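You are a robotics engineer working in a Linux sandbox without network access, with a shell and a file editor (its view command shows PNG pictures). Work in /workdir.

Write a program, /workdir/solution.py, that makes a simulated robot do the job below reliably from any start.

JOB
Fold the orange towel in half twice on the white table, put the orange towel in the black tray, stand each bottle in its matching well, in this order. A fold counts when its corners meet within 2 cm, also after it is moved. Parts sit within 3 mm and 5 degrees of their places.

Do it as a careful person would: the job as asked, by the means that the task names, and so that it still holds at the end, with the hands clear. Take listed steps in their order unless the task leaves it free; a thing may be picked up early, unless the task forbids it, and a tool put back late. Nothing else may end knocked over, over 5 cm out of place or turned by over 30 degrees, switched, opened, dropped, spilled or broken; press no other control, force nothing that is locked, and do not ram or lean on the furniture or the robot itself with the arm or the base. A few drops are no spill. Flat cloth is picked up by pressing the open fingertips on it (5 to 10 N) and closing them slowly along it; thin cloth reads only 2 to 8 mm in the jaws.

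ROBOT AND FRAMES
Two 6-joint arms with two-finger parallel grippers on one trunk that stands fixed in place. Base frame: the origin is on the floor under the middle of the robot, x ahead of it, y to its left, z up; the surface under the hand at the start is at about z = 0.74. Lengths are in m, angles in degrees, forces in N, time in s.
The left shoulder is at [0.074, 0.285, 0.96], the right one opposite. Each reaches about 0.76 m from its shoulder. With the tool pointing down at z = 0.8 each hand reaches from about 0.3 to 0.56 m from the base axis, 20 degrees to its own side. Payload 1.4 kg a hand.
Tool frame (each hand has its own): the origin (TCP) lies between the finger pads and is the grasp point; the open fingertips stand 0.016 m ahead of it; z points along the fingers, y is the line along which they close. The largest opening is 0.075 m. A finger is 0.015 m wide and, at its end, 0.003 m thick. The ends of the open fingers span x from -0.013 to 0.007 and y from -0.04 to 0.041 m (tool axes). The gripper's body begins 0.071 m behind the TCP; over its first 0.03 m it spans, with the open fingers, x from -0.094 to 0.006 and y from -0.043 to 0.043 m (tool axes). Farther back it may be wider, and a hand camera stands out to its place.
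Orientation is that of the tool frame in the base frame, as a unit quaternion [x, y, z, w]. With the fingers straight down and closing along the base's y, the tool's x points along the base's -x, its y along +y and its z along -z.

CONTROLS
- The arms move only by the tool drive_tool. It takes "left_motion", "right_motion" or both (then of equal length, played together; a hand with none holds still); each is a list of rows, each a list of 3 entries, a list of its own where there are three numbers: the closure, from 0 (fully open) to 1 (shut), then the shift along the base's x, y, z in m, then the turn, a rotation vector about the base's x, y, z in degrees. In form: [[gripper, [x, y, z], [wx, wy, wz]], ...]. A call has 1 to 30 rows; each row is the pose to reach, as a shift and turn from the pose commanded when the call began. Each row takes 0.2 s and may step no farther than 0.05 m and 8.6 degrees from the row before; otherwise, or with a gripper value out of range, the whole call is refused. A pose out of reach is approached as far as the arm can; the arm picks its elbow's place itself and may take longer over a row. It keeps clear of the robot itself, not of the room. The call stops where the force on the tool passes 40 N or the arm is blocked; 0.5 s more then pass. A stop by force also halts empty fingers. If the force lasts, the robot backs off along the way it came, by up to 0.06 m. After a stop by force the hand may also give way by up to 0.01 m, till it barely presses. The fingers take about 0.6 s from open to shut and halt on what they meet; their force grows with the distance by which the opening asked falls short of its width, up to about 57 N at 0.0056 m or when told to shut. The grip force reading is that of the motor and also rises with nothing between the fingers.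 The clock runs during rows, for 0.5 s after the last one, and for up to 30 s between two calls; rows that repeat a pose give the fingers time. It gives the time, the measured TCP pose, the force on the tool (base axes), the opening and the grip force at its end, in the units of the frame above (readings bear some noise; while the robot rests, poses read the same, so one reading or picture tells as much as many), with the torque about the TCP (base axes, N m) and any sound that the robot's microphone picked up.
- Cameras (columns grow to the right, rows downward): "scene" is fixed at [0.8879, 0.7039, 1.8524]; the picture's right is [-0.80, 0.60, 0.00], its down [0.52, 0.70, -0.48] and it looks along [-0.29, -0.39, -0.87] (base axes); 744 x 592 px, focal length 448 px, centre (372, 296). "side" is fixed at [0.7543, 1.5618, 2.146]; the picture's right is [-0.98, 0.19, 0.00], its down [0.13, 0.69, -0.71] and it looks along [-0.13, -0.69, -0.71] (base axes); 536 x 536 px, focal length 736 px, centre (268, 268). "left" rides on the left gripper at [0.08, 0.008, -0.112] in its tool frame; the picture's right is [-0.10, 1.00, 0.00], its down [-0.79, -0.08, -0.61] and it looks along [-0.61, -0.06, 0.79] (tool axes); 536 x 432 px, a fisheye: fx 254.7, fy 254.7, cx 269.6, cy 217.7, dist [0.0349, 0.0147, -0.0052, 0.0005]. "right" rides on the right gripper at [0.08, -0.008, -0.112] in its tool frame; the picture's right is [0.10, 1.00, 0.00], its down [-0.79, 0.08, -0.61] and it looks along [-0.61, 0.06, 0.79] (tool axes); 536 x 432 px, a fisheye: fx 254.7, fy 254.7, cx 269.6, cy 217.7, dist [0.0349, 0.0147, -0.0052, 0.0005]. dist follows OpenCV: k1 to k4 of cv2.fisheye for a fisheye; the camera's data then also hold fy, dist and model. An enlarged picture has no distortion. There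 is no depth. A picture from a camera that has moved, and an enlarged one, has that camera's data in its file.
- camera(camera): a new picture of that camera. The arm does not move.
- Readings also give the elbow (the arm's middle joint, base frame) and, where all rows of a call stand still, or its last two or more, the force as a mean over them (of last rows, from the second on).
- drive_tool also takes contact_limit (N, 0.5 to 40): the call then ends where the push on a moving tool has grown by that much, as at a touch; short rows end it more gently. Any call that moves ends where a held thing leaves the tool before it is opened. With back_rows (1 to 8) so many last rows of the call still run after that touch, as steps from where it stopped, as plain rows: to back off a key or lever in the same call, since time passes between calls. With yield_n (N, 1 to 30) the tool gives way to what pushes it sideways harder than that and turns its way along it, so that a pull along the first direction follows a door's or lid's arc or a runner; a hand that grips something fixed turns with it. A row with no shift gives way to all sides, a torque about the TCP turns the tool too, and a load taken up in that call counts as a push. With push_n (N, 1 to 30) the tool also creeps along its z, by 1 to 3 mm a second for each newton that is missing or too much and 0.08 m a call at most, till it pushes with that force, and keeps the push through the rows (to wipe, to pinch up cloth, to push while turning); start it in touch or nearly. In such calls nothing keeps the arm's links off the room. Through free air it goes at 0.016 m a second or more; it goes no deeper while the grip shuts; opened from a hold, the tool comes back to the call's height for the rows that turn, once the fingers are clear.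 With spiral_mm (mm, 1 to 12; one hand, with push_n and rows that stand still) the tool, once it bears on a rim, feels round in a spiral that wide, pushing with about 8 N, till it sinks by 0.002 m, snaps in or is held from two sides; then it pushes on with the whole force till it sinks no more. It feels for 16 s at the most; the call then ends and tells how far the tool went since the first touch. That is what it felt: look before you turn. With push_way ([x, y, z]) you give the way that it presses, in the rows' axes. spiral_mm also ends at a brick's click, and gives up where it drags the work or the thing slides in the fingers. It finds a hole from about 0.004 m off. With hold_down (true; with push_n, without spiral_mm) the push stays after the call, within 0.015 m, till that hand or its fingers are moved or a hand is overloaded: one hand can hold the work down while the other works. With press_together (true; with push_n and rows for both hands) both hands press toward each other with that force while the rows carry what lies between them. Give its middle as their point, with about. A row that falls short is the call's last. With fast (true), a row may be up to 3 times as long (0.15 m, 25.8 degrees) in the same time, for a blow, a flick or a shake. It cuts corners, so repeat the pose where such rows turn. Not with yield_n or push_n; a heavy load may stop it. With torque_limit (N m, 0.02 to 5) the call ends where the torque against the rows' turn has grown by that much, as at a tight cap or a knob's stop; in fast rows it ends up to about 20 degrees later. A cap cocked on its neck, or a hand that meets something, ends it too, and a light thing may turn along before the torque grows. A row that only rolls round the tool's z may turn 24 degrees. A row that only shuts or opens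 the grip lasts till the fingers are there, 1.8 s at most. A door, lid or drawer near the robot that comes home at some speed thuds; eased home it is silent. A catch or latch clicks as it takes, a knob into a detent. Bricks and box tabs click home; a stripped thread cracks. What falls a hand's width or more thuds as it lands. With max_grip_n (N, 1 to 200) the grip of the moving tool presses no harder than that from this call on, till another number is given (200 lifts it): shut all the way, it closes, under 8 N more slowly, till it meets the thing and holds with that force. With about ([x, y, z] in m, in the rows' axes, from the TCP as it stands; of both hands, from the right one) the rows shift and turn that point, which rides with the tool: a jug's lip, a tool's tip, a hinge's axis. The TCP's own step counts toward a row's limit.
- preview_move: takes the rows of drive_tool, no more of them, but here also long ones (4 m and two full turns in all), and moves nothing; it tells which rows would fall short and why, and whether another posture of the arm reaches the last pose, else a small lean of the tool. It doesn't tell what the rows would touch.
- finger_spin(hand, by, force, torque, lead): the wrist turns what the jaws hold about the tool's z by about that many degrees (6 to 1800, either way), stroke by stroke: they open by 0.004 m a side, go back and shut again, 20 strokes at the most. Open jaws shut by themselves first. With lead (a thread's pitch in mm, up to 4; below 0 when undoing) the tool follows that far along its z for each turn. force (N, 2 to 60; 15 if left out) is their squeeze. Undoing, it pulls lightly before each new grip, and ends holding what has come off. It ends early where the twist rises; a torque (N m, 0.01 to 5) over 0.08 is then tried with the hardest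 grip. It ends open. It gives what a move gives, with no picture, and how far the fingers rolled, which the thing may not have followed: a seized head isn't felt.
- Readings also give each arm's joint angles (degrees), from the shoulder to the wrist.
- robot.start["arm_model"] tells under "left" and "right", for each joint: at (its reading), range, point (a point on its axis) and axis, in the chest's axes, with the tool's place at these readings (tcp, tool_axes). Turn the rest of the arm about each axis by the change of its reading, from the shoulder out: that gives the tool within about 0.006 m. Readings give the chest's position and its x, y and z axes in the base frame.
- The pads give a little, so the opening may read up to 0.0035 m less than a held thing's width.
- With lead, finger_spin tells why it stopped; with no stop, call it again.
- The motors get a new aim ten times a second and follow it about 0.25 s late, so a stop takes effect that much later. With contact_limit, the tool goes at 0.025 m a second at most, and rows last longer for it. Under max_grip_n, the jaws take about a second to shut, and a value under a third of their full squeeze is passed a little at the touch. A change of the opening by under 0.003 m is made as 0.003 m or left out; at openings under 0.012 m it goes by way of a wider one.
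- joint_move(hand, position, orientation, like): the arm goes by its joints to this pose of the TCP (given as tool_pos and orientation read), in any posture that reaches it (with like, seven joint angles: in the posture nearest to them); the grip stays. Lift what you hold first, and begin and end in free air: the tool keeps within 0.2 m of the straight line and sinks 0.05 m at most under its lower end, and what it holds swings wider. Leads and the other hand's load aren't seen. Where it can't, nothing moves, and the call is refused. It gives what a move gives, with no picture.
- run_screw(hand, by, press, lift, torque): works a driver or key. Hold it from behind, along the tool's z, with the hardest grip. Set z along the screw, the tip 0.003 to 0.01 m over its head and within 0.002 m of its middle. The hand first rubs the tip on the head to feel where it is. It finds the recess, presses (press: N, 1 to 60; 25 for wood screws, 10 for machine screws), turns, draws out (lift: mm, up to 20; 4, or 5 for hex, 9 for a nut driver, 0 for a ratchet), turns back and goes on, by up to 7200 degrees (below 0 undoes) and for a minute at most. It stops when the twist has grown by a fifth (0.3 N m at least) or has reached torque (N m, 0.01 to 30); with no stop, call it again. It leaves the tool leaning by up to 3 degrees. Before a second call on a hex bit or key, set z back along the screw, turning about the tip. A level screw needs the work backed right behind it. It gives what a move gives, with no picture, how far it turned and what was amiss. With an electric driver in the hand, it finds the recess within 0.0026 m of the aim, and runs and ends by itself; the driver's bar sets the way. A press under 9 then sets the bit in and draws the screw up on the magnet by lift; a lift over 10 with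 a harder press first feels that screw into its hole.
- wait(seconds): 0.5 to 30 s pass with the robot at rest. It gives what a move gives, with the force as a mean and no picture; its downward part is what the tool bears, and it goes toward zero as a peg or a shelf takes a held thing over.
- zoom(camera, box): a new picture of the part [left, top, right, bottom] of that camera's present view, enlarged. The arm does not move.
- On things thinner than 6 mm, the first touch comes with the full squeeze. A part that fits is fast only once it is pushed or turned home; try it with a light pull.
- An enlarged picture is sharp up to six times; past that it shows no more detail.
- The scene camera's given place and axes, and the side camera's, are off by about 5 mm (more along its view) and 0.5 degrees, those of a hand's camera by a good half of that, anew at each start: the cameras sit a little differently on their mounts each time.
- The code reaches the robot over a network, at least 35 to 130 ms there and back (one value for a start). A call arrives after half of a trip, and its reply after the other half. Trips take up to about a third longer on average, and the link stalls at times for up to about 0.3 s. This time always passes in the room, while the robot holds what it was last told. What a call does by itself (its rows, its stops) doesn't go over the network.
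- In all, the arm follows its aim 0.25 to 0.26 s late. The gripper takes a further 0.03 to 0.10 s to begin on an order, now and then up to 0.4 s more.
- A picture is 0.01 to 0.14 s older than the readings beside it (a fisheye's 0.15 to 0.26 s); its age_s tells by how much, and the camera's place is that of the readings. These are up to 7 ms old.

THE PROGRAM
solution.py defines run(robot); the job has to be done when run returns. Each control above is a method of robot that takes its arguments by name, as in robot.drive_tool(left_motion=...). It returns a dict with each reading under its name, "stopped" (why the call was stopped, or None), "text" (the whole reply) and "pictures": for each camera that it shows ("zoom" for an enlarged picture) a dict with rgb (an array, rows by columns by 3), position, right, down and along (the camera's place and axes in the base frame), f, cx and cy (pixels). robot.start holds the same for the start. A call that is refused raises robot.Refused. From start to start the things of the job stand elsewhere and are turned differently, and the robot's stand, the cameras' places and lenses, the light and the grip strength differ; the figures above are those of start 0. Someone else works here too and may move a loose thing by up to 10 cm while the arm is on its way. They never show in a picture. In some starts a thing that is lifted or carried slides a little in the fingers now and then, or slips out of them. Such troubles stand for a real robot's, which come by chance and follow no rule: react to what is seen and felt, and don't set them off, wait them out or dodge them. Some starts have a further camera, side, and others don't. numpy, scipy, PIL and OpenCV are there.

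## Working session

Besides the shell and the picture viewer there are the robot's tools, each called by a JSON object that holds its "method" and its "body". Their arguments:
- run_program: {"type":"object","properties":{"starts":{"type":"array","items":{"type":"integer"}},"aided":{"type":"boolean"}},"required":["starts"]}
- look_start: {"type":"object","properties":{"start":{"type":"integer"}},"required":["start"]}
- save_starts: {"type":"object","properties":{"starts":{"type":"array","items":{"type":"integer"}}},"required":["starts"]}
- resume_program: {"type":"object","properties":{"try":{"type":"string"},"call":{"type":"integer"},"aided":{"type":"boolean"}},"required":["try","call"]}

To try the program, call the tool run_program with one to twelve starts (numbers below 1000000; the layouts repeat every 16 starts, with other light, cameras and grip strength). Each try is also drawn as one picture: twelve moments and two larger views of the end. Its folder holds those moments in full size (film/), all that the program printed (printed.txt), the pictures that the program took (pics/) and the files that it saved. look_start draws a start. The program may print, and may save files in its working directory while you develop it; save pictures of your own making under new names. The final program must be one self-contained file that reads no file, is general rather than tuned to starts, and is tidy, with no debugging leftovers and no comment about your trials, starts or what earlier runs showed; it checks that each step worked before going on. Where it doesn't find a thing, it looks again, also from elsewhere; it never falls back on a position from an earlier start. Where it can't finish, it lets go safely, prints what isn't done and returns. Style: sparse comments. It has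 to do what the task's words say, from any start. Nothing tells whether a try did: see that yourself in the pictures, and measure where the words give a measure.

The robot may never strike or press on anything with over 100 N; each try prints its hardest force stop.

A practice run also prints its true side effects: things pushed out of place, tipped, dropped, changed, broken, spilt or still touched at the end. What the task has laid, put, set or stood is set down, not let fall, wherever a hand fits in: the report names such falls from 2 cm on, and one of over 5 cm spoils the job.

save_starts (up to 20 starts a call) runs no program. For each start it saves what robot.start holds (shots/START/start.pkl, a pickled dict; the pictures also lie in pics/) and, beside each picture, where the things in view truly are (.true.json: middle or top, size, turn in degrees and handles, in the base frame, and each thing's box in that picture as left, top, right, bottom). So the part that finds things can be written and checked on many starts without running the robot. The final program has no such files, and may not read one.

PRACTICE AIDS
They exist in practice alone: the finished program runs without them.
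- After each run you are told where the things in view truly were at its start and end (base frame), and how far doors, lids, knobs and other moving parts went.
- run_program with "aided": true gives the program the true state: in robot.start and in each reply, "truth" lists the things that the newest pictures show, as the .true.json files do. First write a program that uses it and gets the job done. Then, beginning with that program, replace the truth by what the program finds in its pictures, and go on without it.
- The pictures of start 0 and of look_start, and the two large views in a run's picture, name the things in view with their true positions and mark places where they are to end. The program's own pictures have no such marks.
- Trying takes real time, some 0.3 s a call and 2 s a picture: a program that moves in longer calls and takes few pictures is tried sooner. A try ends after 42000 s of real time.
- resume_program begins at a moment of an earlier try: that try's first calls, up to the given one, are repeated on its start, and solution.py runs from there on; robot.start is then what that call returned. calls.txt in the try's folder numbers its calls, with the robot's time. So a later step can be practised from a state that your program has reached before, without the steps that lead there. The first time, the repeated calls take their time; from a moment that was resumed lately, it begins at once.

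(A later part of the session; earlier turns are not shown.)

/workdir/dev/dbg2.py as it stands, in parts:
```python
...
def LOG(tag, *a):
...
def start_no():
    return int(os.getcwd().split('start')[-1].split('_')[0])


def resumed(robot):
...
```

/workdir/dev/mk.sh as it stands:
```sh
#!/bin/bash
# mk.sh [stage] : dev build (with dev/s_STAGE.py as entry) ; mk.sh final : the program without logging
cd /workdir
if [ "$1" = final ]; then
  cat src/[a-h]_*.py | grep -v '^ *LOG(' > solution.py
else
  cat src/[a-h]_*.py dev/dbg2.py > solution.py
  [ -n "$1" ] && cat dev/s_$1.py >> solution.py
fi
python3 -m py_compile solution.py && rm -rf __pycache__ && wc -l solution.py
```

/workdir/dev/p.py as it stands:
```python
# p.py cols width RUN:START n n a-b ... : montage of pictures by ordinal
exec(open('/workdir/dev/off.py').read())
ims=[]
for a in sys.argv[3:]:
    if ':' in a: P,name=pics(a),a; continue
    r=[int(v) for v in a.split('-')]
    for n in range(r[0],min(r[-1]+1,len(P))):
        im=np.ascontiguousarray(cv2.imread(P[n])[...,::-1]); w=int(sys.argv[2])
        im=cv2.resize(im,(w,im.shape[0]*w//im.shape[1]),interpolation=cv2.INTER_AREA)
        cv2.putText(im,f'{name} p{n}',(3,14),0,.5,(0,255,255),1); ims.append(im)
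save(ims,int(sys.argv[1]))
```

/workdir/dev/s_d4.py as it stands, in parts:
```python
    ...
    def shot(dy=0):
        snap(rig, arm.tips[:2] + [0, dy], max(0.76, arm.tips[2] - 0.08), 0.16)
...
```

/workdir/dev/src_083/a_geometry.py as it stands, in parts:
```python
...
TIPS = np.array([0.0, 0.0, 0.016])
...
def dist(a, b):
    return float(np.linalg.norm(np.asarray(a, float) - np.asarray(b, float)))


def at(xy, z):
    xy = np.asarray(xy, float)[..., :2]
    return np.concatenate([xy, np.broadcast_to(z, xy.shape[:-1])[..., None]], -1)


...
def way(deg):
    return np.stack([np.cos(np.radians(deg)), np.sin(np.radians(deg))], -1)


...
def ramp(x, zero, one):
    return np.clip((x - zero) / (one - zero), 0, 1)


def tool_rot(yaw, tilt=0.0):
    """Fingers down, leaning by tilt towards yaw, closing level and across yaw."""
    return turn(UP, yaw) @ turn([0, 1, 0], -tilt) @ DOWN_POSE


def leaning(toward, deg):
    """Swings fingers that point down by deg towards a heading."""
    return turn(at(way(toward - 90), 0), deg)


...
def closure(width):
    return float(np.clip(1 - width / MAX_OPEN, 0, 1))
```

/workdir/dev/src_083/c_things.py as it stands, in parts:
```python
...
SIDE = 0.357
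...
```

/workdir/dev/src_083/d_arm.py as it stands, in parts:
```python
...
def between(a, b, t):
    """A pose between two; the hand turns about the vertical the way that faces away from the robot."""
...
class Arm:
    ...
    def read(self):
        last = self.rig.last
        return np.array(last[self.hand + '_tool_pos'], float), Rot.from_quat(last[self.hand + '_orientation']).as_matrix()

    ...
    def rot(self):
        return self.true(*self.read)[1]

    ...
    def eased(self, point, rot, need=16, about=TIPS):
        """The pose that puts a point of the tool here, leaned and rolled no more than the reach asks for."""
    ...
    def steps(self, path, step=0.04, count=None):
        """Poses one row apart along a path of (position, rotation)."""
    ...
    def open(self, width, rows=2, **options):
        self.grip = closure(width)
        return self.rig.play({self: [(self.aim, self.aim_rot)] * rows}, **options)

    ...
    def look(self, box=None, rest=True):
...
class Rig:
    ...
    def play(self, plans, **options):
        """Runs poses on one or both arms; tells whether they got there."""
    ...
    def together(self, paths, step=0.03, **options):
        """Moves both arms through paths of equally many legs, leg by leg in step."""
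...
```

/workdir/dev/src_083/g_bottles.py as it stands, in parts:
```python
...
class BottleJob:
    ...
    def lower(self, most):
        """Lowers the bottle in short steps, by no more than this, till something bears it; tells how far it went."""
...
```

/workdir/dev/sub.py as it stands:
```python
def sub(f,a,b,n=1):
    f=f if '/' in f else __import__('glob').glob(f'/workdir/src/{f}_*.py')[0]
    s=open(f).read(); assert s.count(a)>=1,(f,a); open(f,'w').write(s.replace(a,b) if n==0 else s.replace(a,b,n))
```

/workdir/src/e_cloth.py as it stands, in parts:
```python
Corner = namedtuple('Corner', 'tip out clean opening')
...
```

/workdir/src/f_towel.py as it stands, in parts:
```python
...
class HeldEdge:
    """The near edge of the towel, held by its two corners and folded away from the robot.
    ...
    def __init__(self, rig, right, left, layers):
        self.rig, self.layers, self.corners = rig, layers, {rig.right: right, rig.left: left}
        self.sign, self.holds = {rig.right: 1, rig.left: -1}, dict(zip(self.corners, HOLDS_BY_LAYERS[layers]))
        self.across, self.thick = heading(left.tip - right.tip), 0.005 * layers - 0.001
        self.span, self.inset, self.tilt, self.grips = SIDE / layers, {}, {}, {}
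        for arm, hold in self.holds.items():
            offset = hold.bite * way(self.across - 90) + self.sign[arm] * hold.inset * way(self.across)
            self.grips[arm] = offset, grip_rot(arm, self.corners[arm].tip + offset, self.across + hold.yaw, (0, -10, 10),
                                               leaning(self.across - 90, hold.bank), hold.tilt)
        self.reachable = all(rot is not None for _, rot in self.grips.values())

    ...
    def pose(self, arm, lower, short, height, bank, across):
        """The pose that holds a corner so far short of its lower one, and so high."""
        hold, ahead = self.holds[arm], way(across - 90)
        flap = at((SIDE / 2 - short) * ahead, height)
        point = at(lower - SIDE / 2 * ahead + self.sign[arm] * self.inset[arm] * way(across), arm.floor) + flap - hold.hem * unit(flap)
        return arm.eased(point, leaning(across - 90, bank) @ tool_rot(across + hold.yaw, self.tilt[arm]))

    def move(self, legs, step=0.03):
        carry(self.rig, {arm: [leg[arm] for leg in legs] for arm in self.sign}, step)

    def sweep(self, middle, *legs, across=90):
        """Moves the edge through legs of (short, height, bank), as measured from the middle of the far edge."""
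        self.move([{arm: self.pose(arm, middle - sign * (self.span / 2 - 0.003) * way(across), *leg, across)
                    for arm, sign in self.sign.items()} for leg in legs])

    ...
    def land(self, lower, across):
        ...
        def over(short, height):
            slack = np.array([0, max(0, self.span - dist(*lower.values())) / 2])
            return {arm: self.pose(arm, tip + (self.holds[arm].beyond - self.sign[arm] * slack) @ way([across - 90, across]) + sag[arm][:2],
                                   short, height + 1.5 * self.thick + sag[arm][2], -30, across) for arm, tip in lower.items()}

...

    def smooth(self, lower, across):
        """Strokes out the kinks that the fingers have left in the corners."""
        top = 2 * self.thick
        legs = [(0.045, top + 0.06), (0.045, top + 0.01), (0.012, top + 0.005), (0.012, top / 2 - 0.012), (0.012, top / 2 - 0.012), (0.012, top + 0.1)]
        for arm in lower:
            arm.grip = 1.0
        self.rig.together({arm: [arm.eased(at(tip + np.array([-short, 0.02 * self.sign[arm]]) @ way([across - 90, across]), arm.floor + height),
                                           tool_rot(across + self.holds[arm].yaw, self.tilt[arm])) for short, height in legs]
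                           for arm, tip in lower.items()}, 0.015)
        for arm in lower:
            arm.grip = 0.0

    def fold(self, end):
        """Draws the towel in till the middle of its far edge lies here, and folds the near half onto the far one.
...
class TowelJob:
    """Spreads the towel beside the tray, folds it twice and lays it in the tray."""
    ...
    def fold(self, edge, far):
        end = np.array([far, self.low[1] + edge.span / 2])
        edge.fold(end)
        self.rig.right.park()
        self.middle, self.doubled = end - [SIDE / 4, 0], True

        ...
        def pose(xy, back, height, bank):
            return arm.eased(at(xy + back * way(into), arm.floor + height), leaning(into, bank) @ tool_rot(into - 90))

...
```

```bash
cd /workdir && for s in 7 11 0 15; do sed -n '/stage fold1/,$p' runs/085_start$s/log.txt | grep "shut\|held\|snap\|tips" | cut -c1-130; echo; done; grep -h traymoved runs/085*/log.txt
```

```text
[91 p17] shut right [7.5 9.7 4.2] (-2.3000 -1.8000 4.4000)
[92 p17] held right 0.0045
[102 p19] shut left [11.   2.   1.9] (-0.7000 0.0000 10.2000)
[103 p19] held left 0.0043
[104 p20] snap (666 153 750) (-301 -17 7) (622 507 744) (-300 -45 26)
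[107 p21] snap (414 114 750) (-162 28 186) (427 468 744) (-168 1 199)
[119 p25] tips (([-53.5  13.   17.5] 0.0043 -20 20) ([-52.6 -27.5  14.6] 0.0043 -27 -1))
[120 p26] snap (416 112 750) (-56 6 2) (427 468 744) (-50 -12 17)
[123 p27] snap (418 112 750) (-62 -5 11) (428 468 744) (-62 -8 12)
[132 p30] snap (421 114 750) (-53 -6 23) (428 467 744) (-64 -7 12)

[118 p20] shut right [8.5 8.8 5.6] (-0.7000 -0.7000 4.1000)
[119 p20] held right 0.0046
[129 p22] shut left [11.3 -2.1  2.2] (-0.6000 -0.7000 10.1000)
[130 p22] held left 0.0043
[131 p23] snap (681 144 749) (-301 8 22) (685 499 744) (-302 -7 19)
[134 p24] snap (483 133 750) (-166 5 203) (484 486 744) (-160 -7 195)
[146 p28] tips (([-54.6  13.3  15.5] 0.0045 -12 32) ([-53.4 -32.6  15.9] 0.0043 -15 -1))
[147 p29] snap (484 134 750) (-51 -9 8) (481 488 744) (-51 -11 14)
[150 p30] snap (484 134 750) (-59 -9 14) (480 488 744) (-61 -8 12)
[159 p33] snap (486 135 750) (-60 -9 13) (480 487 744) (-66 -7 11)

[87 p16] shut right [7.4 5.3 3.4] (-0.7000 -1.2000 4.6000)
[88 p16] held right 0.0047
[102 p19] shut left [11.2 -0.1  2. ] (-0.7000 0.3000 8.3000)
[103 p19] held left 0.0047
[104 p20] snap (647 85 750) (-305 -6 25) (625 439 744) (-302 -23 27)
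[107 p21] snap (425 79 751) (-185 4 197) (422 430 744) (-175 -8 203)
[119 p25] tips (([-53.2   9.1  16.7] 0.0045 -16 8) ([-53.7 -32.4  13.6] 0.0045 -25 -1))
[120 p26] snap (427 79 751) (-48 -11 15) (416 432 744) (-48 -13 18)
[123 p27] snap (427 79 750) (-2 -6 6) (423 430 744) (-2 -10 13)
[132 p30] snap (427 78 749) (-2 -5 5) (431 429 744) (0 -11 13)

[113 p25] shut right [ 5.1 10.6  3.7] (0.0000 -0.2000 4.6000)
[114 p25] held right 0.0047
[124 p27] shut left [8.5 2.5 2.2] (-1.5000 0.1000 9.0000)
[125 p27] held left 0.0047
[126 p28] snap (659 143 744) (-308 -9 31) (636 502 744) (-302 -30 29)
[129 p29] snap (437 128 745) (-179 9 213) (440 485 744) (-167 -5 207)
[141 p33] tips (([-54.   11.   12.6] 0.0047 -16 20) ([-50.3 -27.6  14.2] 0.0047 -26 -1))
[142 p34] snap (433 129 748) (-47 -8 13) (440 485 744) (-48 -11 20)
[145 p35] snap (434 127 743) (-3 1 15) (440 485 744) (1 -7 11)
[154 p38] snap (439 130 743) (-2 -1 11) (440 484 744) (2 -7 9)
```

```bash
cd /workdir && python3 dev/p.py 5 330 085:7 20 21 23 25 26 085:11 23 24 26 28 29 085:0 20 21 23 25 26 085:15 28 29 31 33 34
```

```text
(no output)
```

View /tmp/m.png

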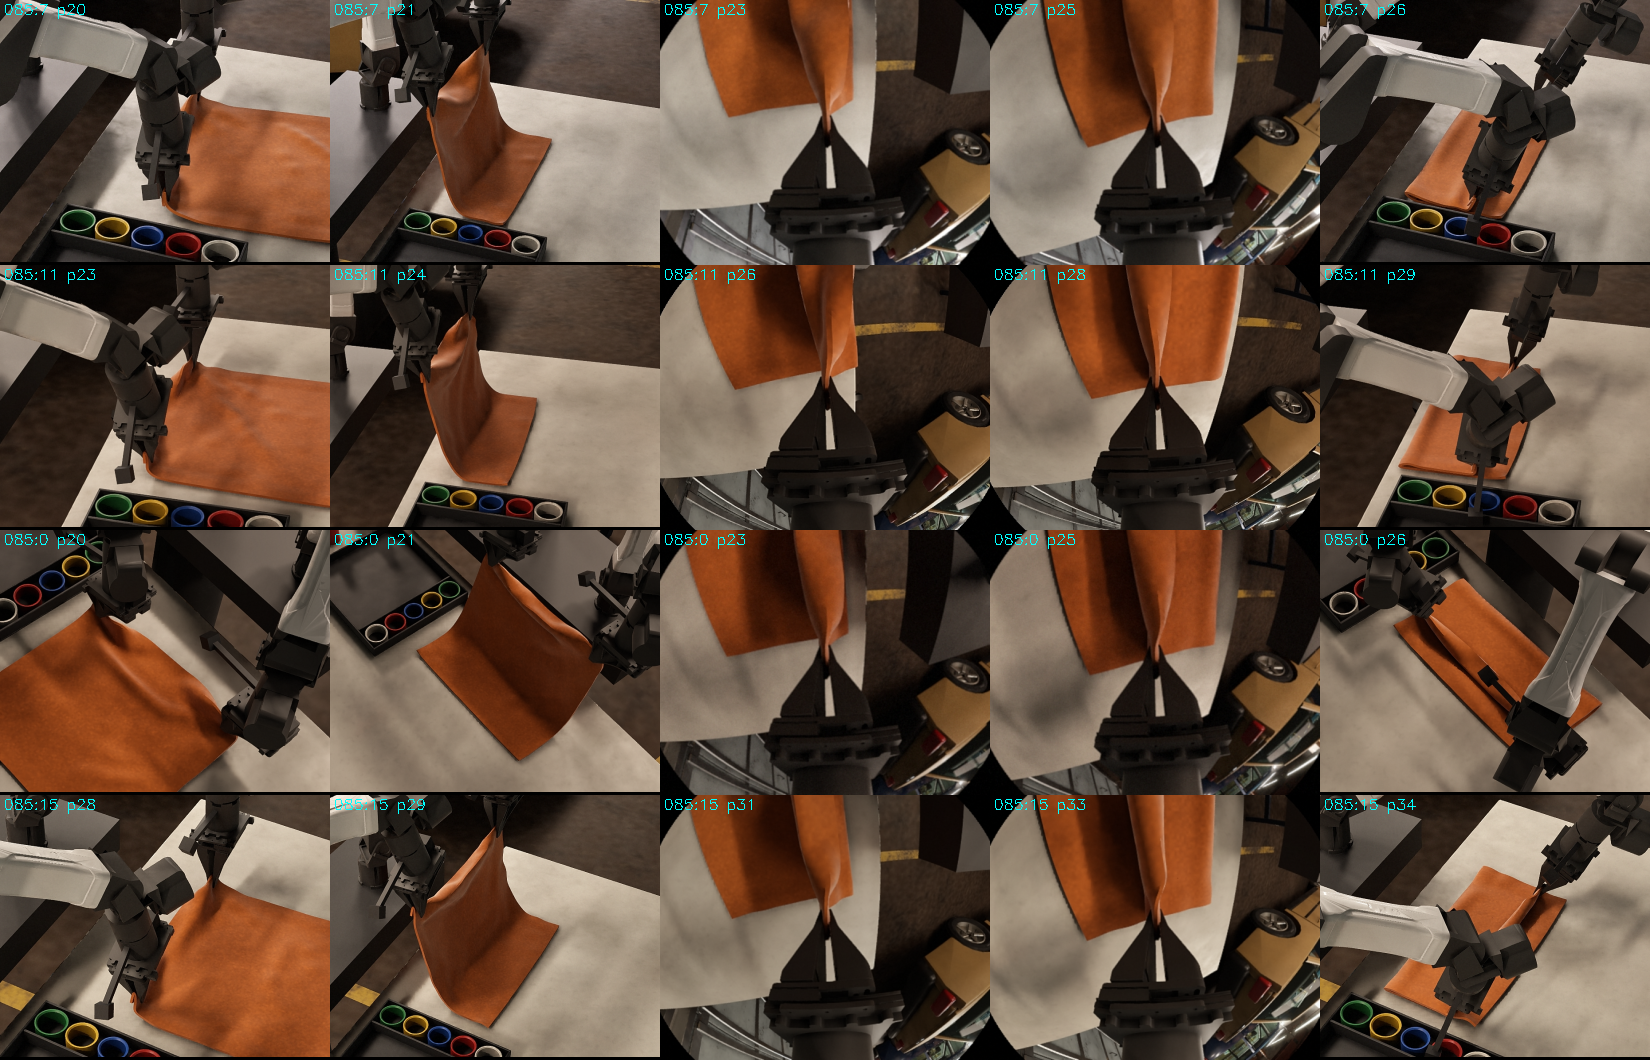

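```bash
cd /workdir && grep -h "insets\|touch" runs/085_start7/log.txt runs/085_start11/log.txt | tail -22 | cut -c1-90 | grep -B3 insets; sed -n '100,106p' runs/085_start7/calls.txt | cut -c1-100; sed -n '128,132p' runs/085_start11/calls.txt | cut -c1-100; cat dev/s_f1.py; cat dev/last.sh dev/sn.sh
```

```text
[84 p16] touch right floor 0.7486 miss [ 1.  -6.2] False (-0.8000 -1.6000 7.2000)
[89 p17] touch right floor 0.7490 miss [1.348  0.4692] False (-1.3000 -0.7000 3.1000)
[100 p19] touch left floor 0.7386 miss [-0.746  -0.3186] False (-0.9000 0.6000 6.9000)
[103 p19] insets (0.0264 0.0216) 0.3542
--
[111 p19] touch right floor 0.7463 miss [ 2.3 -3. ] False (-0.2000 0.7000 3.0000)
[116 p20] touch right floor 0.7460 miss [0.1382 0.454 ] False (-1.8000 -2.0000 4.7000)
[127 p22] touch left floor 0.7441 miss [1.3087 0.5736] False (-1.8000 -0.4000 8.0000)
[130 p22] insets (0.0265 0.0230) 0.3486
100 146.1 s camera
101 147.0 s drive_tool
102 151.7 s drive_tool
103 152.7 s drive_tool
104 152.8 s zoom
105 154.1 s drive_tool
106 156.3 s drive_tool
128 189.4 s drive_tool
129 198.3 s drive_tool
130 199.3 s drive_tool
131 199.4 s zoom
132 200.5 s drive_tool


def stage(robot):
    rig, tray = resumed(robot) if robot.start['time'] > 0.1 else (None, None)
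    if rig is None:
        rig = Rig(robot)
        tray = true_arms(rig)
    job = TowelJob(rig, tray)
    LOG('stage', 'fold_across')
    job.fold_across()
    LOG('stage', 'fold_along')
    job.measure(SIDE)
#!/bin/bash
# last.sh [pattern] : log of the newest run
d=$(ls -d /workdir/runs/[0-9]* | sort -V | tail -1); echo $d; grep -E "${1:-.}" $d/log.txt | grep -v '^    [~a-z]' | sed 's/\b0\.\([0-9][0-9][0-9][0-9]\)/.\1/g; s/\.0000//g' | cut -c1-${W:-140} | tail -n ${N:-40}
#!/bin/bash
# sn.sh cols width [from] : the snaps of the newest run
d=$(ls -d /workdir/runs/[0-9]* | sort -V | tail -1); r=$(basename $d | sed 's/_start/:/')
python3 /workdir/dev/p.py $1 $2 $r $(grep '\] snap' $d/log.txt | sed 's/.* p\([0-9]*\)\].*/\1/' | tail -n +${3:-1})
```

```bash
cd /workdir && python3 - <<'E'
exec(open('dev/sub.py').read())
sub('f', """self.pose(arm, middle - sign * (self.span / 2 - 0.003) * way(across), *leg, across)""", """self.pose(arm, middle - sign * (self.span - self.slack) / 2 * way(across), *leg, across)""")
sub('f', """        self.span, self.inset, self.tilt, self.grips = SIDE / layers, {}, {}, {}
""", """        self.span, self.slack, self.inset, self.tilt, self.grips = SIDE / layers, 0.026 if layers == 1 else 0.006, {}, {}, {}
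""")
sub('f', """            slack = np.array([0, max(0, self.span - dist(*lower.values())) / 2])
""", """            slack = np.array([0, max(0, self.span - dist(*lower.values())) - (self.slack - 0.006) * ramp(short, 0.035, 0.064)]) / 2
""")
open('dev/s_fl.py','w').write('''

HELD = {7: ((.365, .136), (.322, .462), .0264, .0216, .749, .7386), 11: ((.380, .152), (.383, .492), .0265, .023, .746, .7441)}


def stage(robot):
    rig, tray = resumed(robot)
    job = TowelJob(rig, tray)
    r, l, ir, il, fr, fl = HELD[start_no()]
    edge = HeldEdge(rig, Corner(np.array(r), way(225), 1, 90), Corner(np.array(l), way(135), 1, 90), 1)
    rig.right.floor, rig.left.floor = fr, fl
    edge.inset = {rig.right: ir, rig.left: il}
    for arm in edge.sign:
        arm.grip = 1.0
        edge.tilt[arm] = math.degrees(math.asin(arm.rot[:2, 2] @ way(edge.across)))
    edge.take = lambda: (np.array(r) + l) / 2 - [0.02, 0]
    job.fold(edge, max(job.brink + 0.17, 0.42))
    LOG('snap', rig, at(job.middle, 0.75), 0.23)
''')
E
dev/mk.sh fl
```

```text
2011 solution.py
```

{"method": "resume_program", "body": {"try": "085_start7", "call": 103, "aided": true}}

```text
start 7: the program ran to its end; ended at 183 s after 23 calls; force stops 0; side effects: none; picture: runs/086_start7/film.png
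truly, at the start (base frame, m): orange towel middle [0.398, 0.407, 0.759], its own corners [[0.324, 0.462, 0.743], [0.294, 0.348, 0.743], [0.573, 0.357, 0.745], [0.408, 0.523, 0.743]], 31% lying open; white table top [0.55, 0.115, 0.74], turned -90.0 degrees; black tray top [0.37, -0.108, 0.744], turned -90.0 degrees; glaze bottle middle [0.327, -0.305, 0.795], turned 20.0 degrees; polish bottle middle [0.395, -0.37, 0.795], turned 10.0 degrees; sealant bottle middle [0.257, -0.414, 0.79], turned 83.0 degrees; compound bottle middle [0.481, -0.403, 0.79], turned 16.0 degrees; wax bottle middle [0.638, -0.307, 0.785], turned 86.0 degrees; black tray middle [0.37, -0.075, 0.755], turned -90.0 degrees
truly, at the end (base frame, m): orange towel middle [0.345, 0.288, 0.746], its own corners [[0.446, 0.446, 0.752], [0.415, 0.104, 0.761], [0.415, 0.109, 0.748], [0.445, 0.461, 0.744]], 52% lying open; white table top [0.55, 0.115, 0.74], turned -90.0 degrees; black tray top [0.37, -0.108, 0.744], turned -90.0 degrees; glaze bottle middle [0.327, -0.305, 0.795], turned 20.0 degrees; polish bottle middle [0.395, -0.37, 0.795], turned 10.0 degrees; sealant bottle middle [0.257, -0.414, 0.79], turned 83.0 degrees; compound bottle middle [0.481, -0.403, 0.79], turned 16.0 degrees; wax bottle middle [0.638, -0.307, 0.785], turned 86.0 degrees; timing belt middle [0.43, -0.735, 0.751], turned 0.0 degrees; black tray middle [0.37, -0.075, 0.755], turned -90.0 degrees
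```

{"method": "resume_program", "body": {"try": "085_start11", "call": 130, "aided": true}}

```text
start 11: the program ran to its end; ended at 230 s after 23 calls; force stops 0; side effects: none; picture: runs/087_start11/film.png
truly, at the start (base frame, m): orange towel middle [0.482, 0.33, 0.759], its own corners [[0.441, 0.406, 0.744], [0.368, 0.296, 0.743], [0.646, 0.242, 0.745], [0.479, 0.433, 0.747]], 32% lying open; white table top [0.65, 0.115, 0.74], turned -90.0 degrees; black tray top [0.47, -0.108, 0.744], turned -90.0 degrees; glaze bottle middle [0.496, -0.403, 0.795], turned -163.0 degrees; polish bottle middle [0.49, -0.294, 0.795], turned -110.0 degrees; sealant bottle middle [0.338, -0.301, 0.79], turned 148.0 degrees; compound bottle middle [0.413, -0.314, 0.79], turned 54.0 degrees; wax bottle middle [0.42, -0.432, 0.785], turned 91.0 degrees; black tray middle [0.47, -0.075, 0.755], turned -90.0 degrees
truly, at the end (base frame, m): orange towel middle [0.395, 0.309, 0.747], its own corners [[0.418, 0.478, 0.755], [0.421, 0.124, 0.761], [0.485, 0.133, 0.748], [0.483, 0.488, 0.744]], 51% lying open; white table top [0.65, 0.115, 0.74], turned -90.0 degrees; black tray top [0.47, -0.108, 0.744], turned -90.0 degrees; glaze bottle middle [0.496, -0.403, 0.795], turned -163.0 degrees; polish bottle middle [0.49, -0.294, 0.795], turned -110.0 degrees; sealant bottle middle [0.338, -0.301, 0.79], turned 148.0 degrees; compound bottle middle [0.413, -0.314, 0.79], turned 54.0 degrees; wax bottle middle [0.42, -0.432, 0.785], turned 91.0 degrees
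```

```bash
cd /workdir && grep -h "snap\|tips" runs/086*/log.txt runs/087*/log.txt | cut -c1-140; python3 dev/p.py 5 330 086:7 1 3 5 6 8 087:11 1 3 5 6 8
```

```text
[3 p1] snap (415 114 750) (-164 38 192) (428 467 744) (-172 -4 204)
[15 p5] tips (([-53.6  14.4  15.9] 0.0043 -20 20) ([-52.8 -29.5  14.5] 0.0043 -28 -1))
[16 p6] snap (417 111 750) (-56 5 1) (427 467 744) (-50 -14 18)
[19 p7] snap (418 111 750) (-62 -7 11) (428 467 744) (-62 -10 12)
[22 p8] snap (415 109 748) (0 -5 13) (445 461 744) (1 -15 8)
[3 p1] snap (484 134 750) (-166 12 207) (487 487 744) (-163 -13 199)
[15 p5] tips (([-55.3  12.6  16.4] 0.0045 -13 32) ([-54.3 -30.5  15.4] 0.0043 -17 -1))
[16 p6] snap (485 134 750) (-53 -11 11) (484 489 744) (-52 -14 14)
[19 p7] snap (485 134 750) (-63 -10 11) (483 489 744) (-63 -11 12)
[22 p8] snap (485 133 748) (-64 -9 13) (483 488 744) (-65 -10 11)
```

View /tmp/m.png

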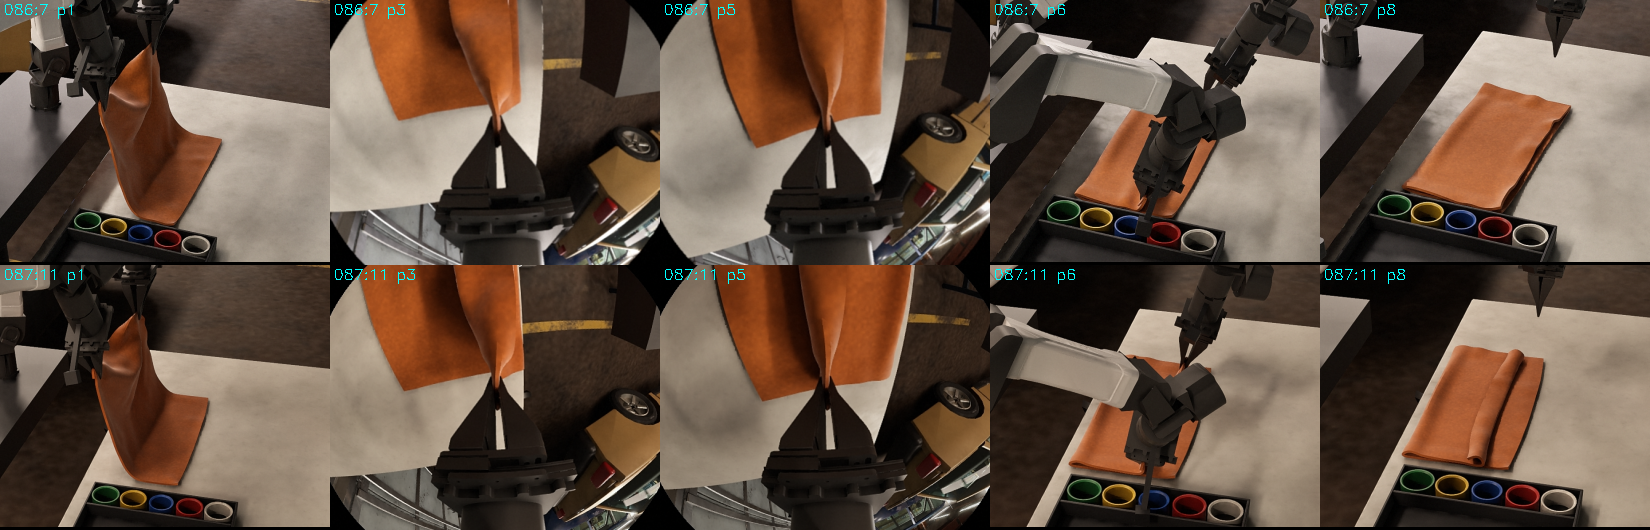

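```bash
cd /workdir && python3 dev/p.py 3 560 087:11 1 4 8 085:11 22 23 085:15 29
```

```text
(no output)
```

View /tmp/m.png

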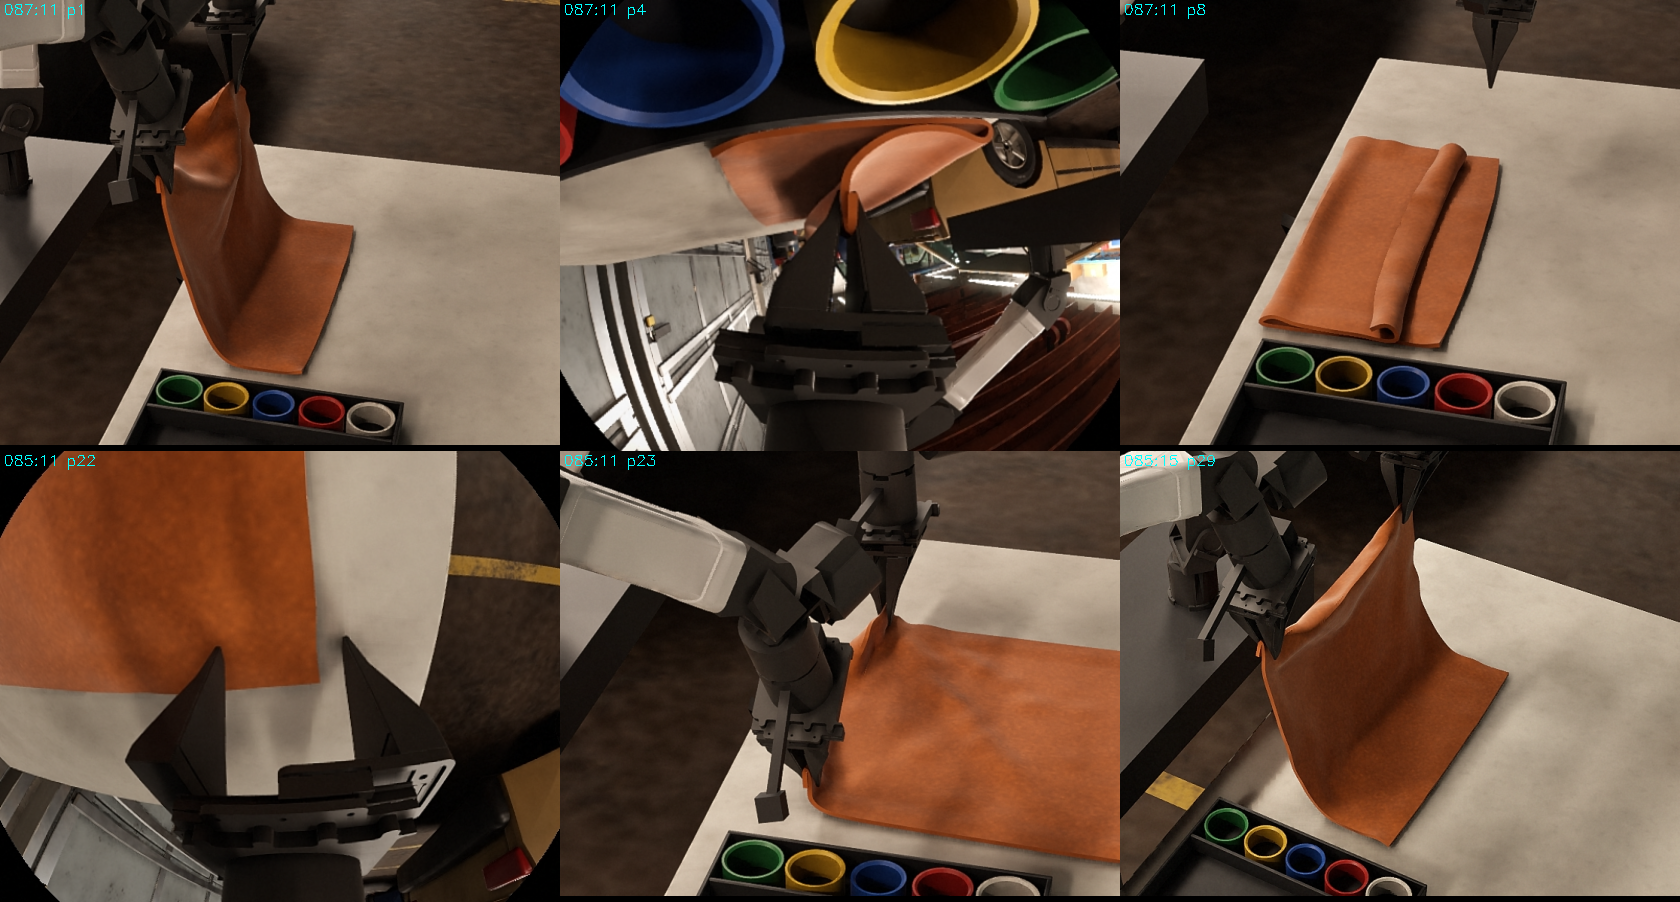

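```bash
cd /workdir && python3 - <<'E'
exec(open('dev/sub.py').read())
sub('f', "0.026 if layers == 1 else 0.006", "-0.008 if layers == 1 else 0.006")
sub('f', " - (self.slack - 0.006) * ramp(short, 0.035, 0.064)]) / 2", "]) / 2")
E
dev/mk.sh fl
```

```text
2011 solution.py
```

{"method": "resume_program", "body": {"try": "085_start11", "call": 130, "aided": true}}

```text
start 11: the program ran to its end; ended at 229 s after 23 calls; force stops 0; side effects: none; picture: runs/088_start11/film.png
truly, at the start (base frame, m): orange towel middle [0.482, 0.33, 0.759], its own corners [[0.441, 0.406, 0.744], [0.368, 0.296, 0.743], [0.646, 0.242, 0.745], [0.479, 0.433, 0.747]], 32% lying open; white table top [0.65, 0.115, 0.74], turned -90.0 degrees; black tray top [0.47, -0.108, 0.744], turned -90.0 degrees; glaze bottle middle [0.496, -0.403, 0.795], turned -163.0 degrees; polish bottle middle [0.49, -0.294, 0.795], turned -110.0 degrees; sealant bottle middle [0.338, -0.301, 0.79], turned 148.0 degrees; compound bottle middle [0.413, -0.314, 0.79], turned 54.0 degrees; wax bottle middle [0.42, -0.432, 0.785], turned 91.0 degrees; black tray middle [0.47, -0.075, 0.755], turned -90.0 degrees
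truly, at the end (base frame, m): orange towel middle [0.389, 0.312, 0.747], its own corners [[0.429, 0.479, 0.76], [0.412, 0.124, 0.761], [0.475, 0.136, 0.747], [0.48, 0.491, 0.744]], 52% lying open; white table top [0.65, 0.115, 0.74], turned -90.0 degrees; black tray top [0.47, -0.108, 0.744], turned -90.0 degrees; glaze bottle middle [0.496, -0.403, 0.795], turned -163.0 degrees; polish bottle middle [0.49, -0.294, 0.795], turned -110.0 degrees; sealant bottle middle [0.338, -0.301, 0.79], turned 148.0 degrees; compound bottle middle [0.413, -0.314, 0.79], turned 54.0 degrees; wax bottle middle [0.42, -0.432, 0.785], turned 91.0 degrees
```

```bash
cd /workdir && dev/last.sh "snap|tips"; python3 dev/p.py 4 400 088:11 1 3 6 8
```

```text
/workdir/runs/088_start11
[3 p1] snap (475 135 750) (-156 0 206) (477 488 744) (-155 -2 197)
[15 p5] tips (([-54.9  11.4  16.3] .0045 -14 32) ([-57.9 -33.6  16.8] .0043 -18 -1))
[16 p6] snap (475 137 750) (-52 -15 10) (482 490 744) (-64 -18 16)
[19 p7] snap (475 137 750) (-62 -14 11) (480 491 744) (-55 -13 19)
[22 p8] snap (475 136 747) (-63 -12 14) (480 491 744) (-51 -12 16)
```

View /tmp/m.png

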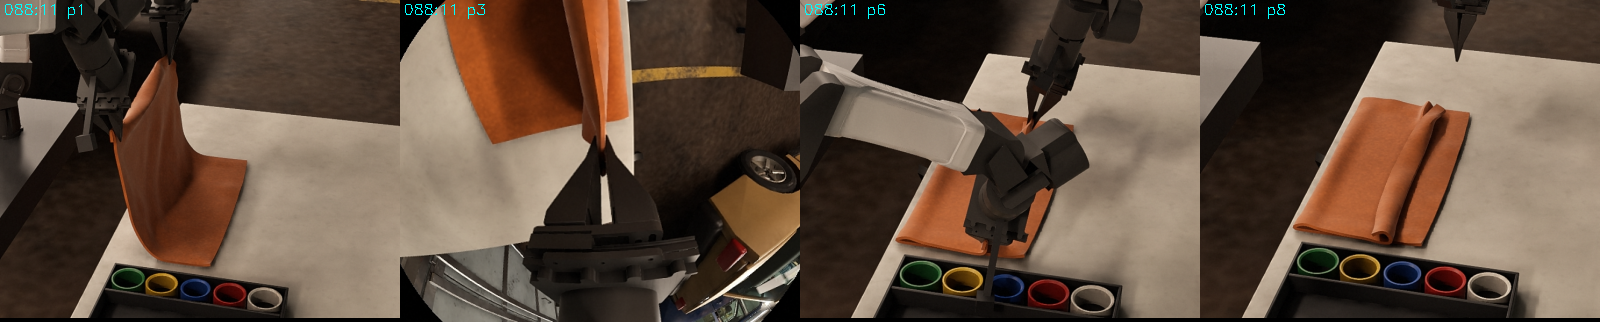

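```bash
cd /workdir && python3 - <<'E'
exec(open('dev/sub.py').read())
sub('f', "-0.008 if layers == 1 else 0.006", "0.006")
s=open('dev/s_fl.py').read()
open('dev/s_fl0.py','w').write(s[:s.index("    edge.take =")]+'''    def shot():
        rig.left.look()
        LOG('snap', rig, (rig.left.tips + rig.right.tips) / 2, 0.17)
    shot()
    mid = (np.array(r) + l) / 2 - [0.02, 0]
    edge.sweep(mid + SIDE * way(edge.across - 90), (SIDE - 0.015, 0.06, 15), across=edge.across)
    shot()
    end = np.array([max(job.brink + 0.17, 0.42), job.low[1] + SIDE / 2])
    a = {arm: (arm.aim, arm.aim_rot) for arm in edge.sign}
    b = {arm: edge.pose(arm, end - sign * (SIDE - 0.006) / 2 * way(90), 0.15, 0.16, 12, 90) for arm, sign in edge.sign.items()}
    for t in (0.33, 0.66, 1):
        edge.move([{arm: between(a[arm], b[arm], t) for arm in a}])
        shot()
''')
E
dev/mk.sh fl0
```

```text
2021 solution.py
```

{"method": "resume_program", "body": {"try": "085_start11", "call": 130, "aided": true}}

```text
start 11: the program ran to its end; ended at 212 s after 20 calls; force stops 0; side effects: pk towel is still touched; picture: runs/089_start11/film.png
truly, at the start (base frame, m): orange towel middle [0.482, 0.33, 0.759], its own corners [[0.441, 0.406, 0.744], [0.368, 0.296, 0.743], [0.646, 0.242, 0.745], [0.479, 0.433, 0.747]], 32% lying open; white table top [0.65, 0.115, 0.74], turned -90.0 degrees; black tray top [0.47, -0.108, 0.744], turned -90.0 degrees; glaze bottle middle [0.496, -0.403, 0.795], turned -163.0 degrees; polish bottle middle [0.49, -0.294, 0.795], turned -110.0 degrees; sealant bottle middle [0.338, -0.301, 0.79], turned 148.0 degrees; compound bottle middle [0.413, -0.314, 0.79], turned 54.0 degrees; wax bottle middle [0.42, -0.432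, 0.785], turned 91.0 degrees; black tray middle [0.47, -0.075, 0.755], turned -90.0 degrees
truly, at the end (base frame, m): orange towel middle [0.427, 0.314, 0.781], its own corners [[0.333, 0.48, 0.862], [0.329, 0.135, 0.871], [0.581, 0.138, 0.749], [0.579, 0.491, 0.744]], 76% lying open; white table top [0.65, 0.115, 0.74], turned -90.0 degrees; black tray top [0.47, -0.108, 0.744], turned -90.0 degrees; glaze bottle middle [0.496, -0.403, 0.795], turned -163.0 degrees; polish bottle middle [0.49, -0.294, 0.795], turned -110.0 degrees; sealant bottle middle [0.338, -0.301, 0.79], turned 148.0 degrees; compound bottle middle [0.413, -0.314, 0.79], turned 54.0 degrees; wax bottle middle [0.42, -0.432, 0.785], turned 91.0 degrees; black tray middle [0.47, -0.075, 0.755], turned -90.0 degrees
```

```bash
cd /workdir && python3 dev/p.py 5 335 089:11 1 3 5 7 9 2 4 6 8 10
```

```text
(no output)
```

View /tmp/m.png

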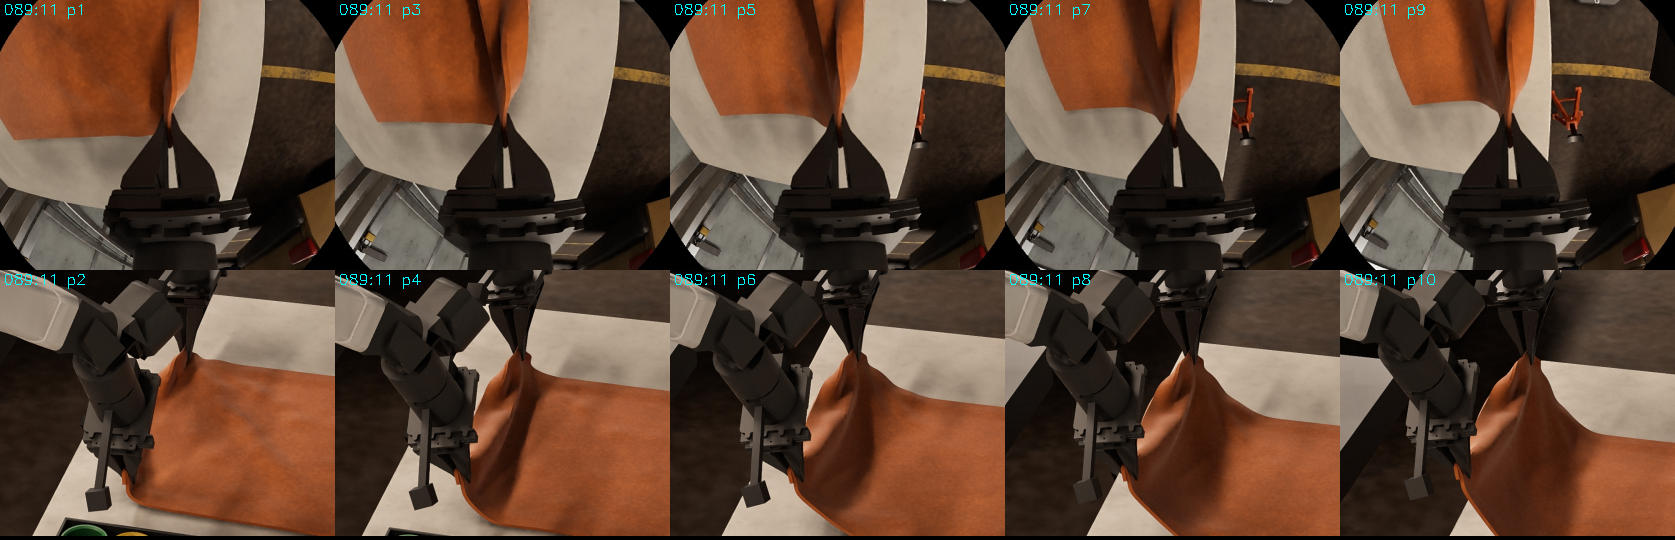

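```bash
cd /workdir && python3 - <<'E'
exec(open('dev/sub.py').read())
s=open('src/f_towel.py').read()
a=s.index("        for arm, hold in self.holds.items():\n            arm.grip = closure(0.018"); b=s.index("    def smooth(")
s=s[:a]+'''        if self.layers == 1:
            return self.unroll({arm: tip + sag[arm][:2] for arm, tip in lower.items()}, across, sag)
'''+s[a:b]+'''    def unroll(self, lower, across, sag):
        """Lets go so that the nearer finger flips the hem open."""
        ahead, width = way(across - 90), 0.04

        def poses(short, height, bank):
            rots = {arm: leaning(across - 90, bank) @ tool_rot(across + hold.yaw, self.tilt[arm]) for arm, hold in self.holds.items()}
            return {arm: arm.eased(at(lower[arm] - short * ahead + (self.holds[arm].beyond[1] + self.sign[arm] * self.inset[arm]) * way(across),
                                      arm.floor + height + sag[arm][2]), rot, about=TIPS - np.sign(rot[:2, 1] @ ahead) * np.array([0, width / 2, 0]))
                    for arm, rot in rots.items()}

        first = poses(0.066, 0.014, 0)
        for arm in lower:
            arm.grip = closure(width)
        self.rig.play({arm: arm.steps([pose], count=5) + [pose] for arm, pose in first.items()}, max_grip_n=200)
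        LOG('snap', self.rig, at(sum(lower.values()) / 2 - 0.08 * ahead, 0.77), 0.05 + self.span / 2)
        LOG('tips', [1000 * (arm.tips - at(tip - sag[arm][:2], arm.floor)) for arm, tip in lower.items()])
        legs = [poses(*leg) for leg in ((0.058, 0.014, 0), (0.043, 0.021, 0), (0.025, 0.026, 0), (0.005, 0.024, 0), (0.0, 0.06, 0))]
        self.rig.together({arm: [leg[arm] for leg in legs] for arm in lower}, 0.01)
        LOG('snap', self.rig, at(sum(lower.values()) / 2 - 0.08 * ahead, 0.77), 0.05 + self.span / 2)

'''+s[b:]
open('src/f_towel.py','w').write(s)
E
dev/mk.sh fl
```

```text
2033 solution.py
```

{"method": "resume_program", "body": {"try": "085_start11", "call": 130, "aided": true}}

```text
start 11: the program ran to its end; ended at 232 s after 24 calls; force stops 0; side effects: none; picture: runs/090_start11/film.png
truly, at the start (base frame, m): orange towel middle [0.482, 0.33, 0.759], its own corners [[0.441, 0.406, 0.744], [0.368, 0.296, 0.743], [0.646, 0.242, 0.745], [0.479, 0.433, 0.747]], 32% lying open; white table top [0.65, 0.115, 0.74], turned -90.0 degrees; black tray top [0.47, -0.108, 0.744], turned -90.0 degrees; glaze bottle middle [0.496, -0.403, 0.795], turned -163.0 degrees; polish bottle middle [0.49, -0.294, 0.795], turned -110.0 degrees; sealant bottle middle [0.338, -0.301, 0.79], turned 148.0 degrees; compound bottle middle [0.413, -0.314, 0.79], turned 54.0 degrees; wax bottle middle [0.42, -0.432, 0.785], turned 91.0 degrees; black tray middle [0.47, -0.075, 0.755], turned -90.0 degrees
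truly, at the end (base frame, m): orange towel middle [0.398, 0.308, 0.746], its own corners [[0.477, 0.471, 0.753], [0.483, 0.136, 0.756], [0.498, 0.143, 0.748], [0.481, 0.485, 0.744]], 52% lying open; white table top [0.65, 0.115, 0.74], turned -90.0 degrees; black tray top [0.47, -0.108, 0.744], turned -90.0 degrees; glaze bottle middle [0.496, -0.403, 0.795], turned -163.0 degrees; polish bottle middle [0.49, -0.294, 0.795], turned -110.0 degrees; sealant bottle middle [0.338, -0.301, 0.79], turned 148.0 degrees; compound bottle middle [0.413, -0.314, 0.79], turned 54.0 degrees; wax bottle middle [0.42, -0.432, 0.785], turned 91.0 degrees
```

```bash
cd /workdir && dev/last.sh "snap|tips|call|Err"; dev/sn.sh 4 400 2
```

```text
/workdir/runs/090_start11
[3 p1] snap (479 134 750) (-160 4 209) (481 487 744) (-159 -4 197)
[15 p5] tips (([-55.1  10.6  14.1] .0045 -14 32) ([-54.7 -30.4  15.5] .0043 -17 -1))
[16 p6] snap (480 134 750) (-54 -13 9) (477 489 744) (-52 -14 15)
[18 p7] snap (492 137 749) (-46 4 39) (482 485 744) (-34 -23 46)
[18 p7] tips ([-46.4  12.2   9.5] [-49.4 -33.5  10.3])
[20 p8] snap (498 143 749) (-17 -7 10) (482 485 744) (-4 -14 10)
[23 p9] snap (498 143 748) (-15 -7 8) (481 485 744) (-4 -14 9)
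```

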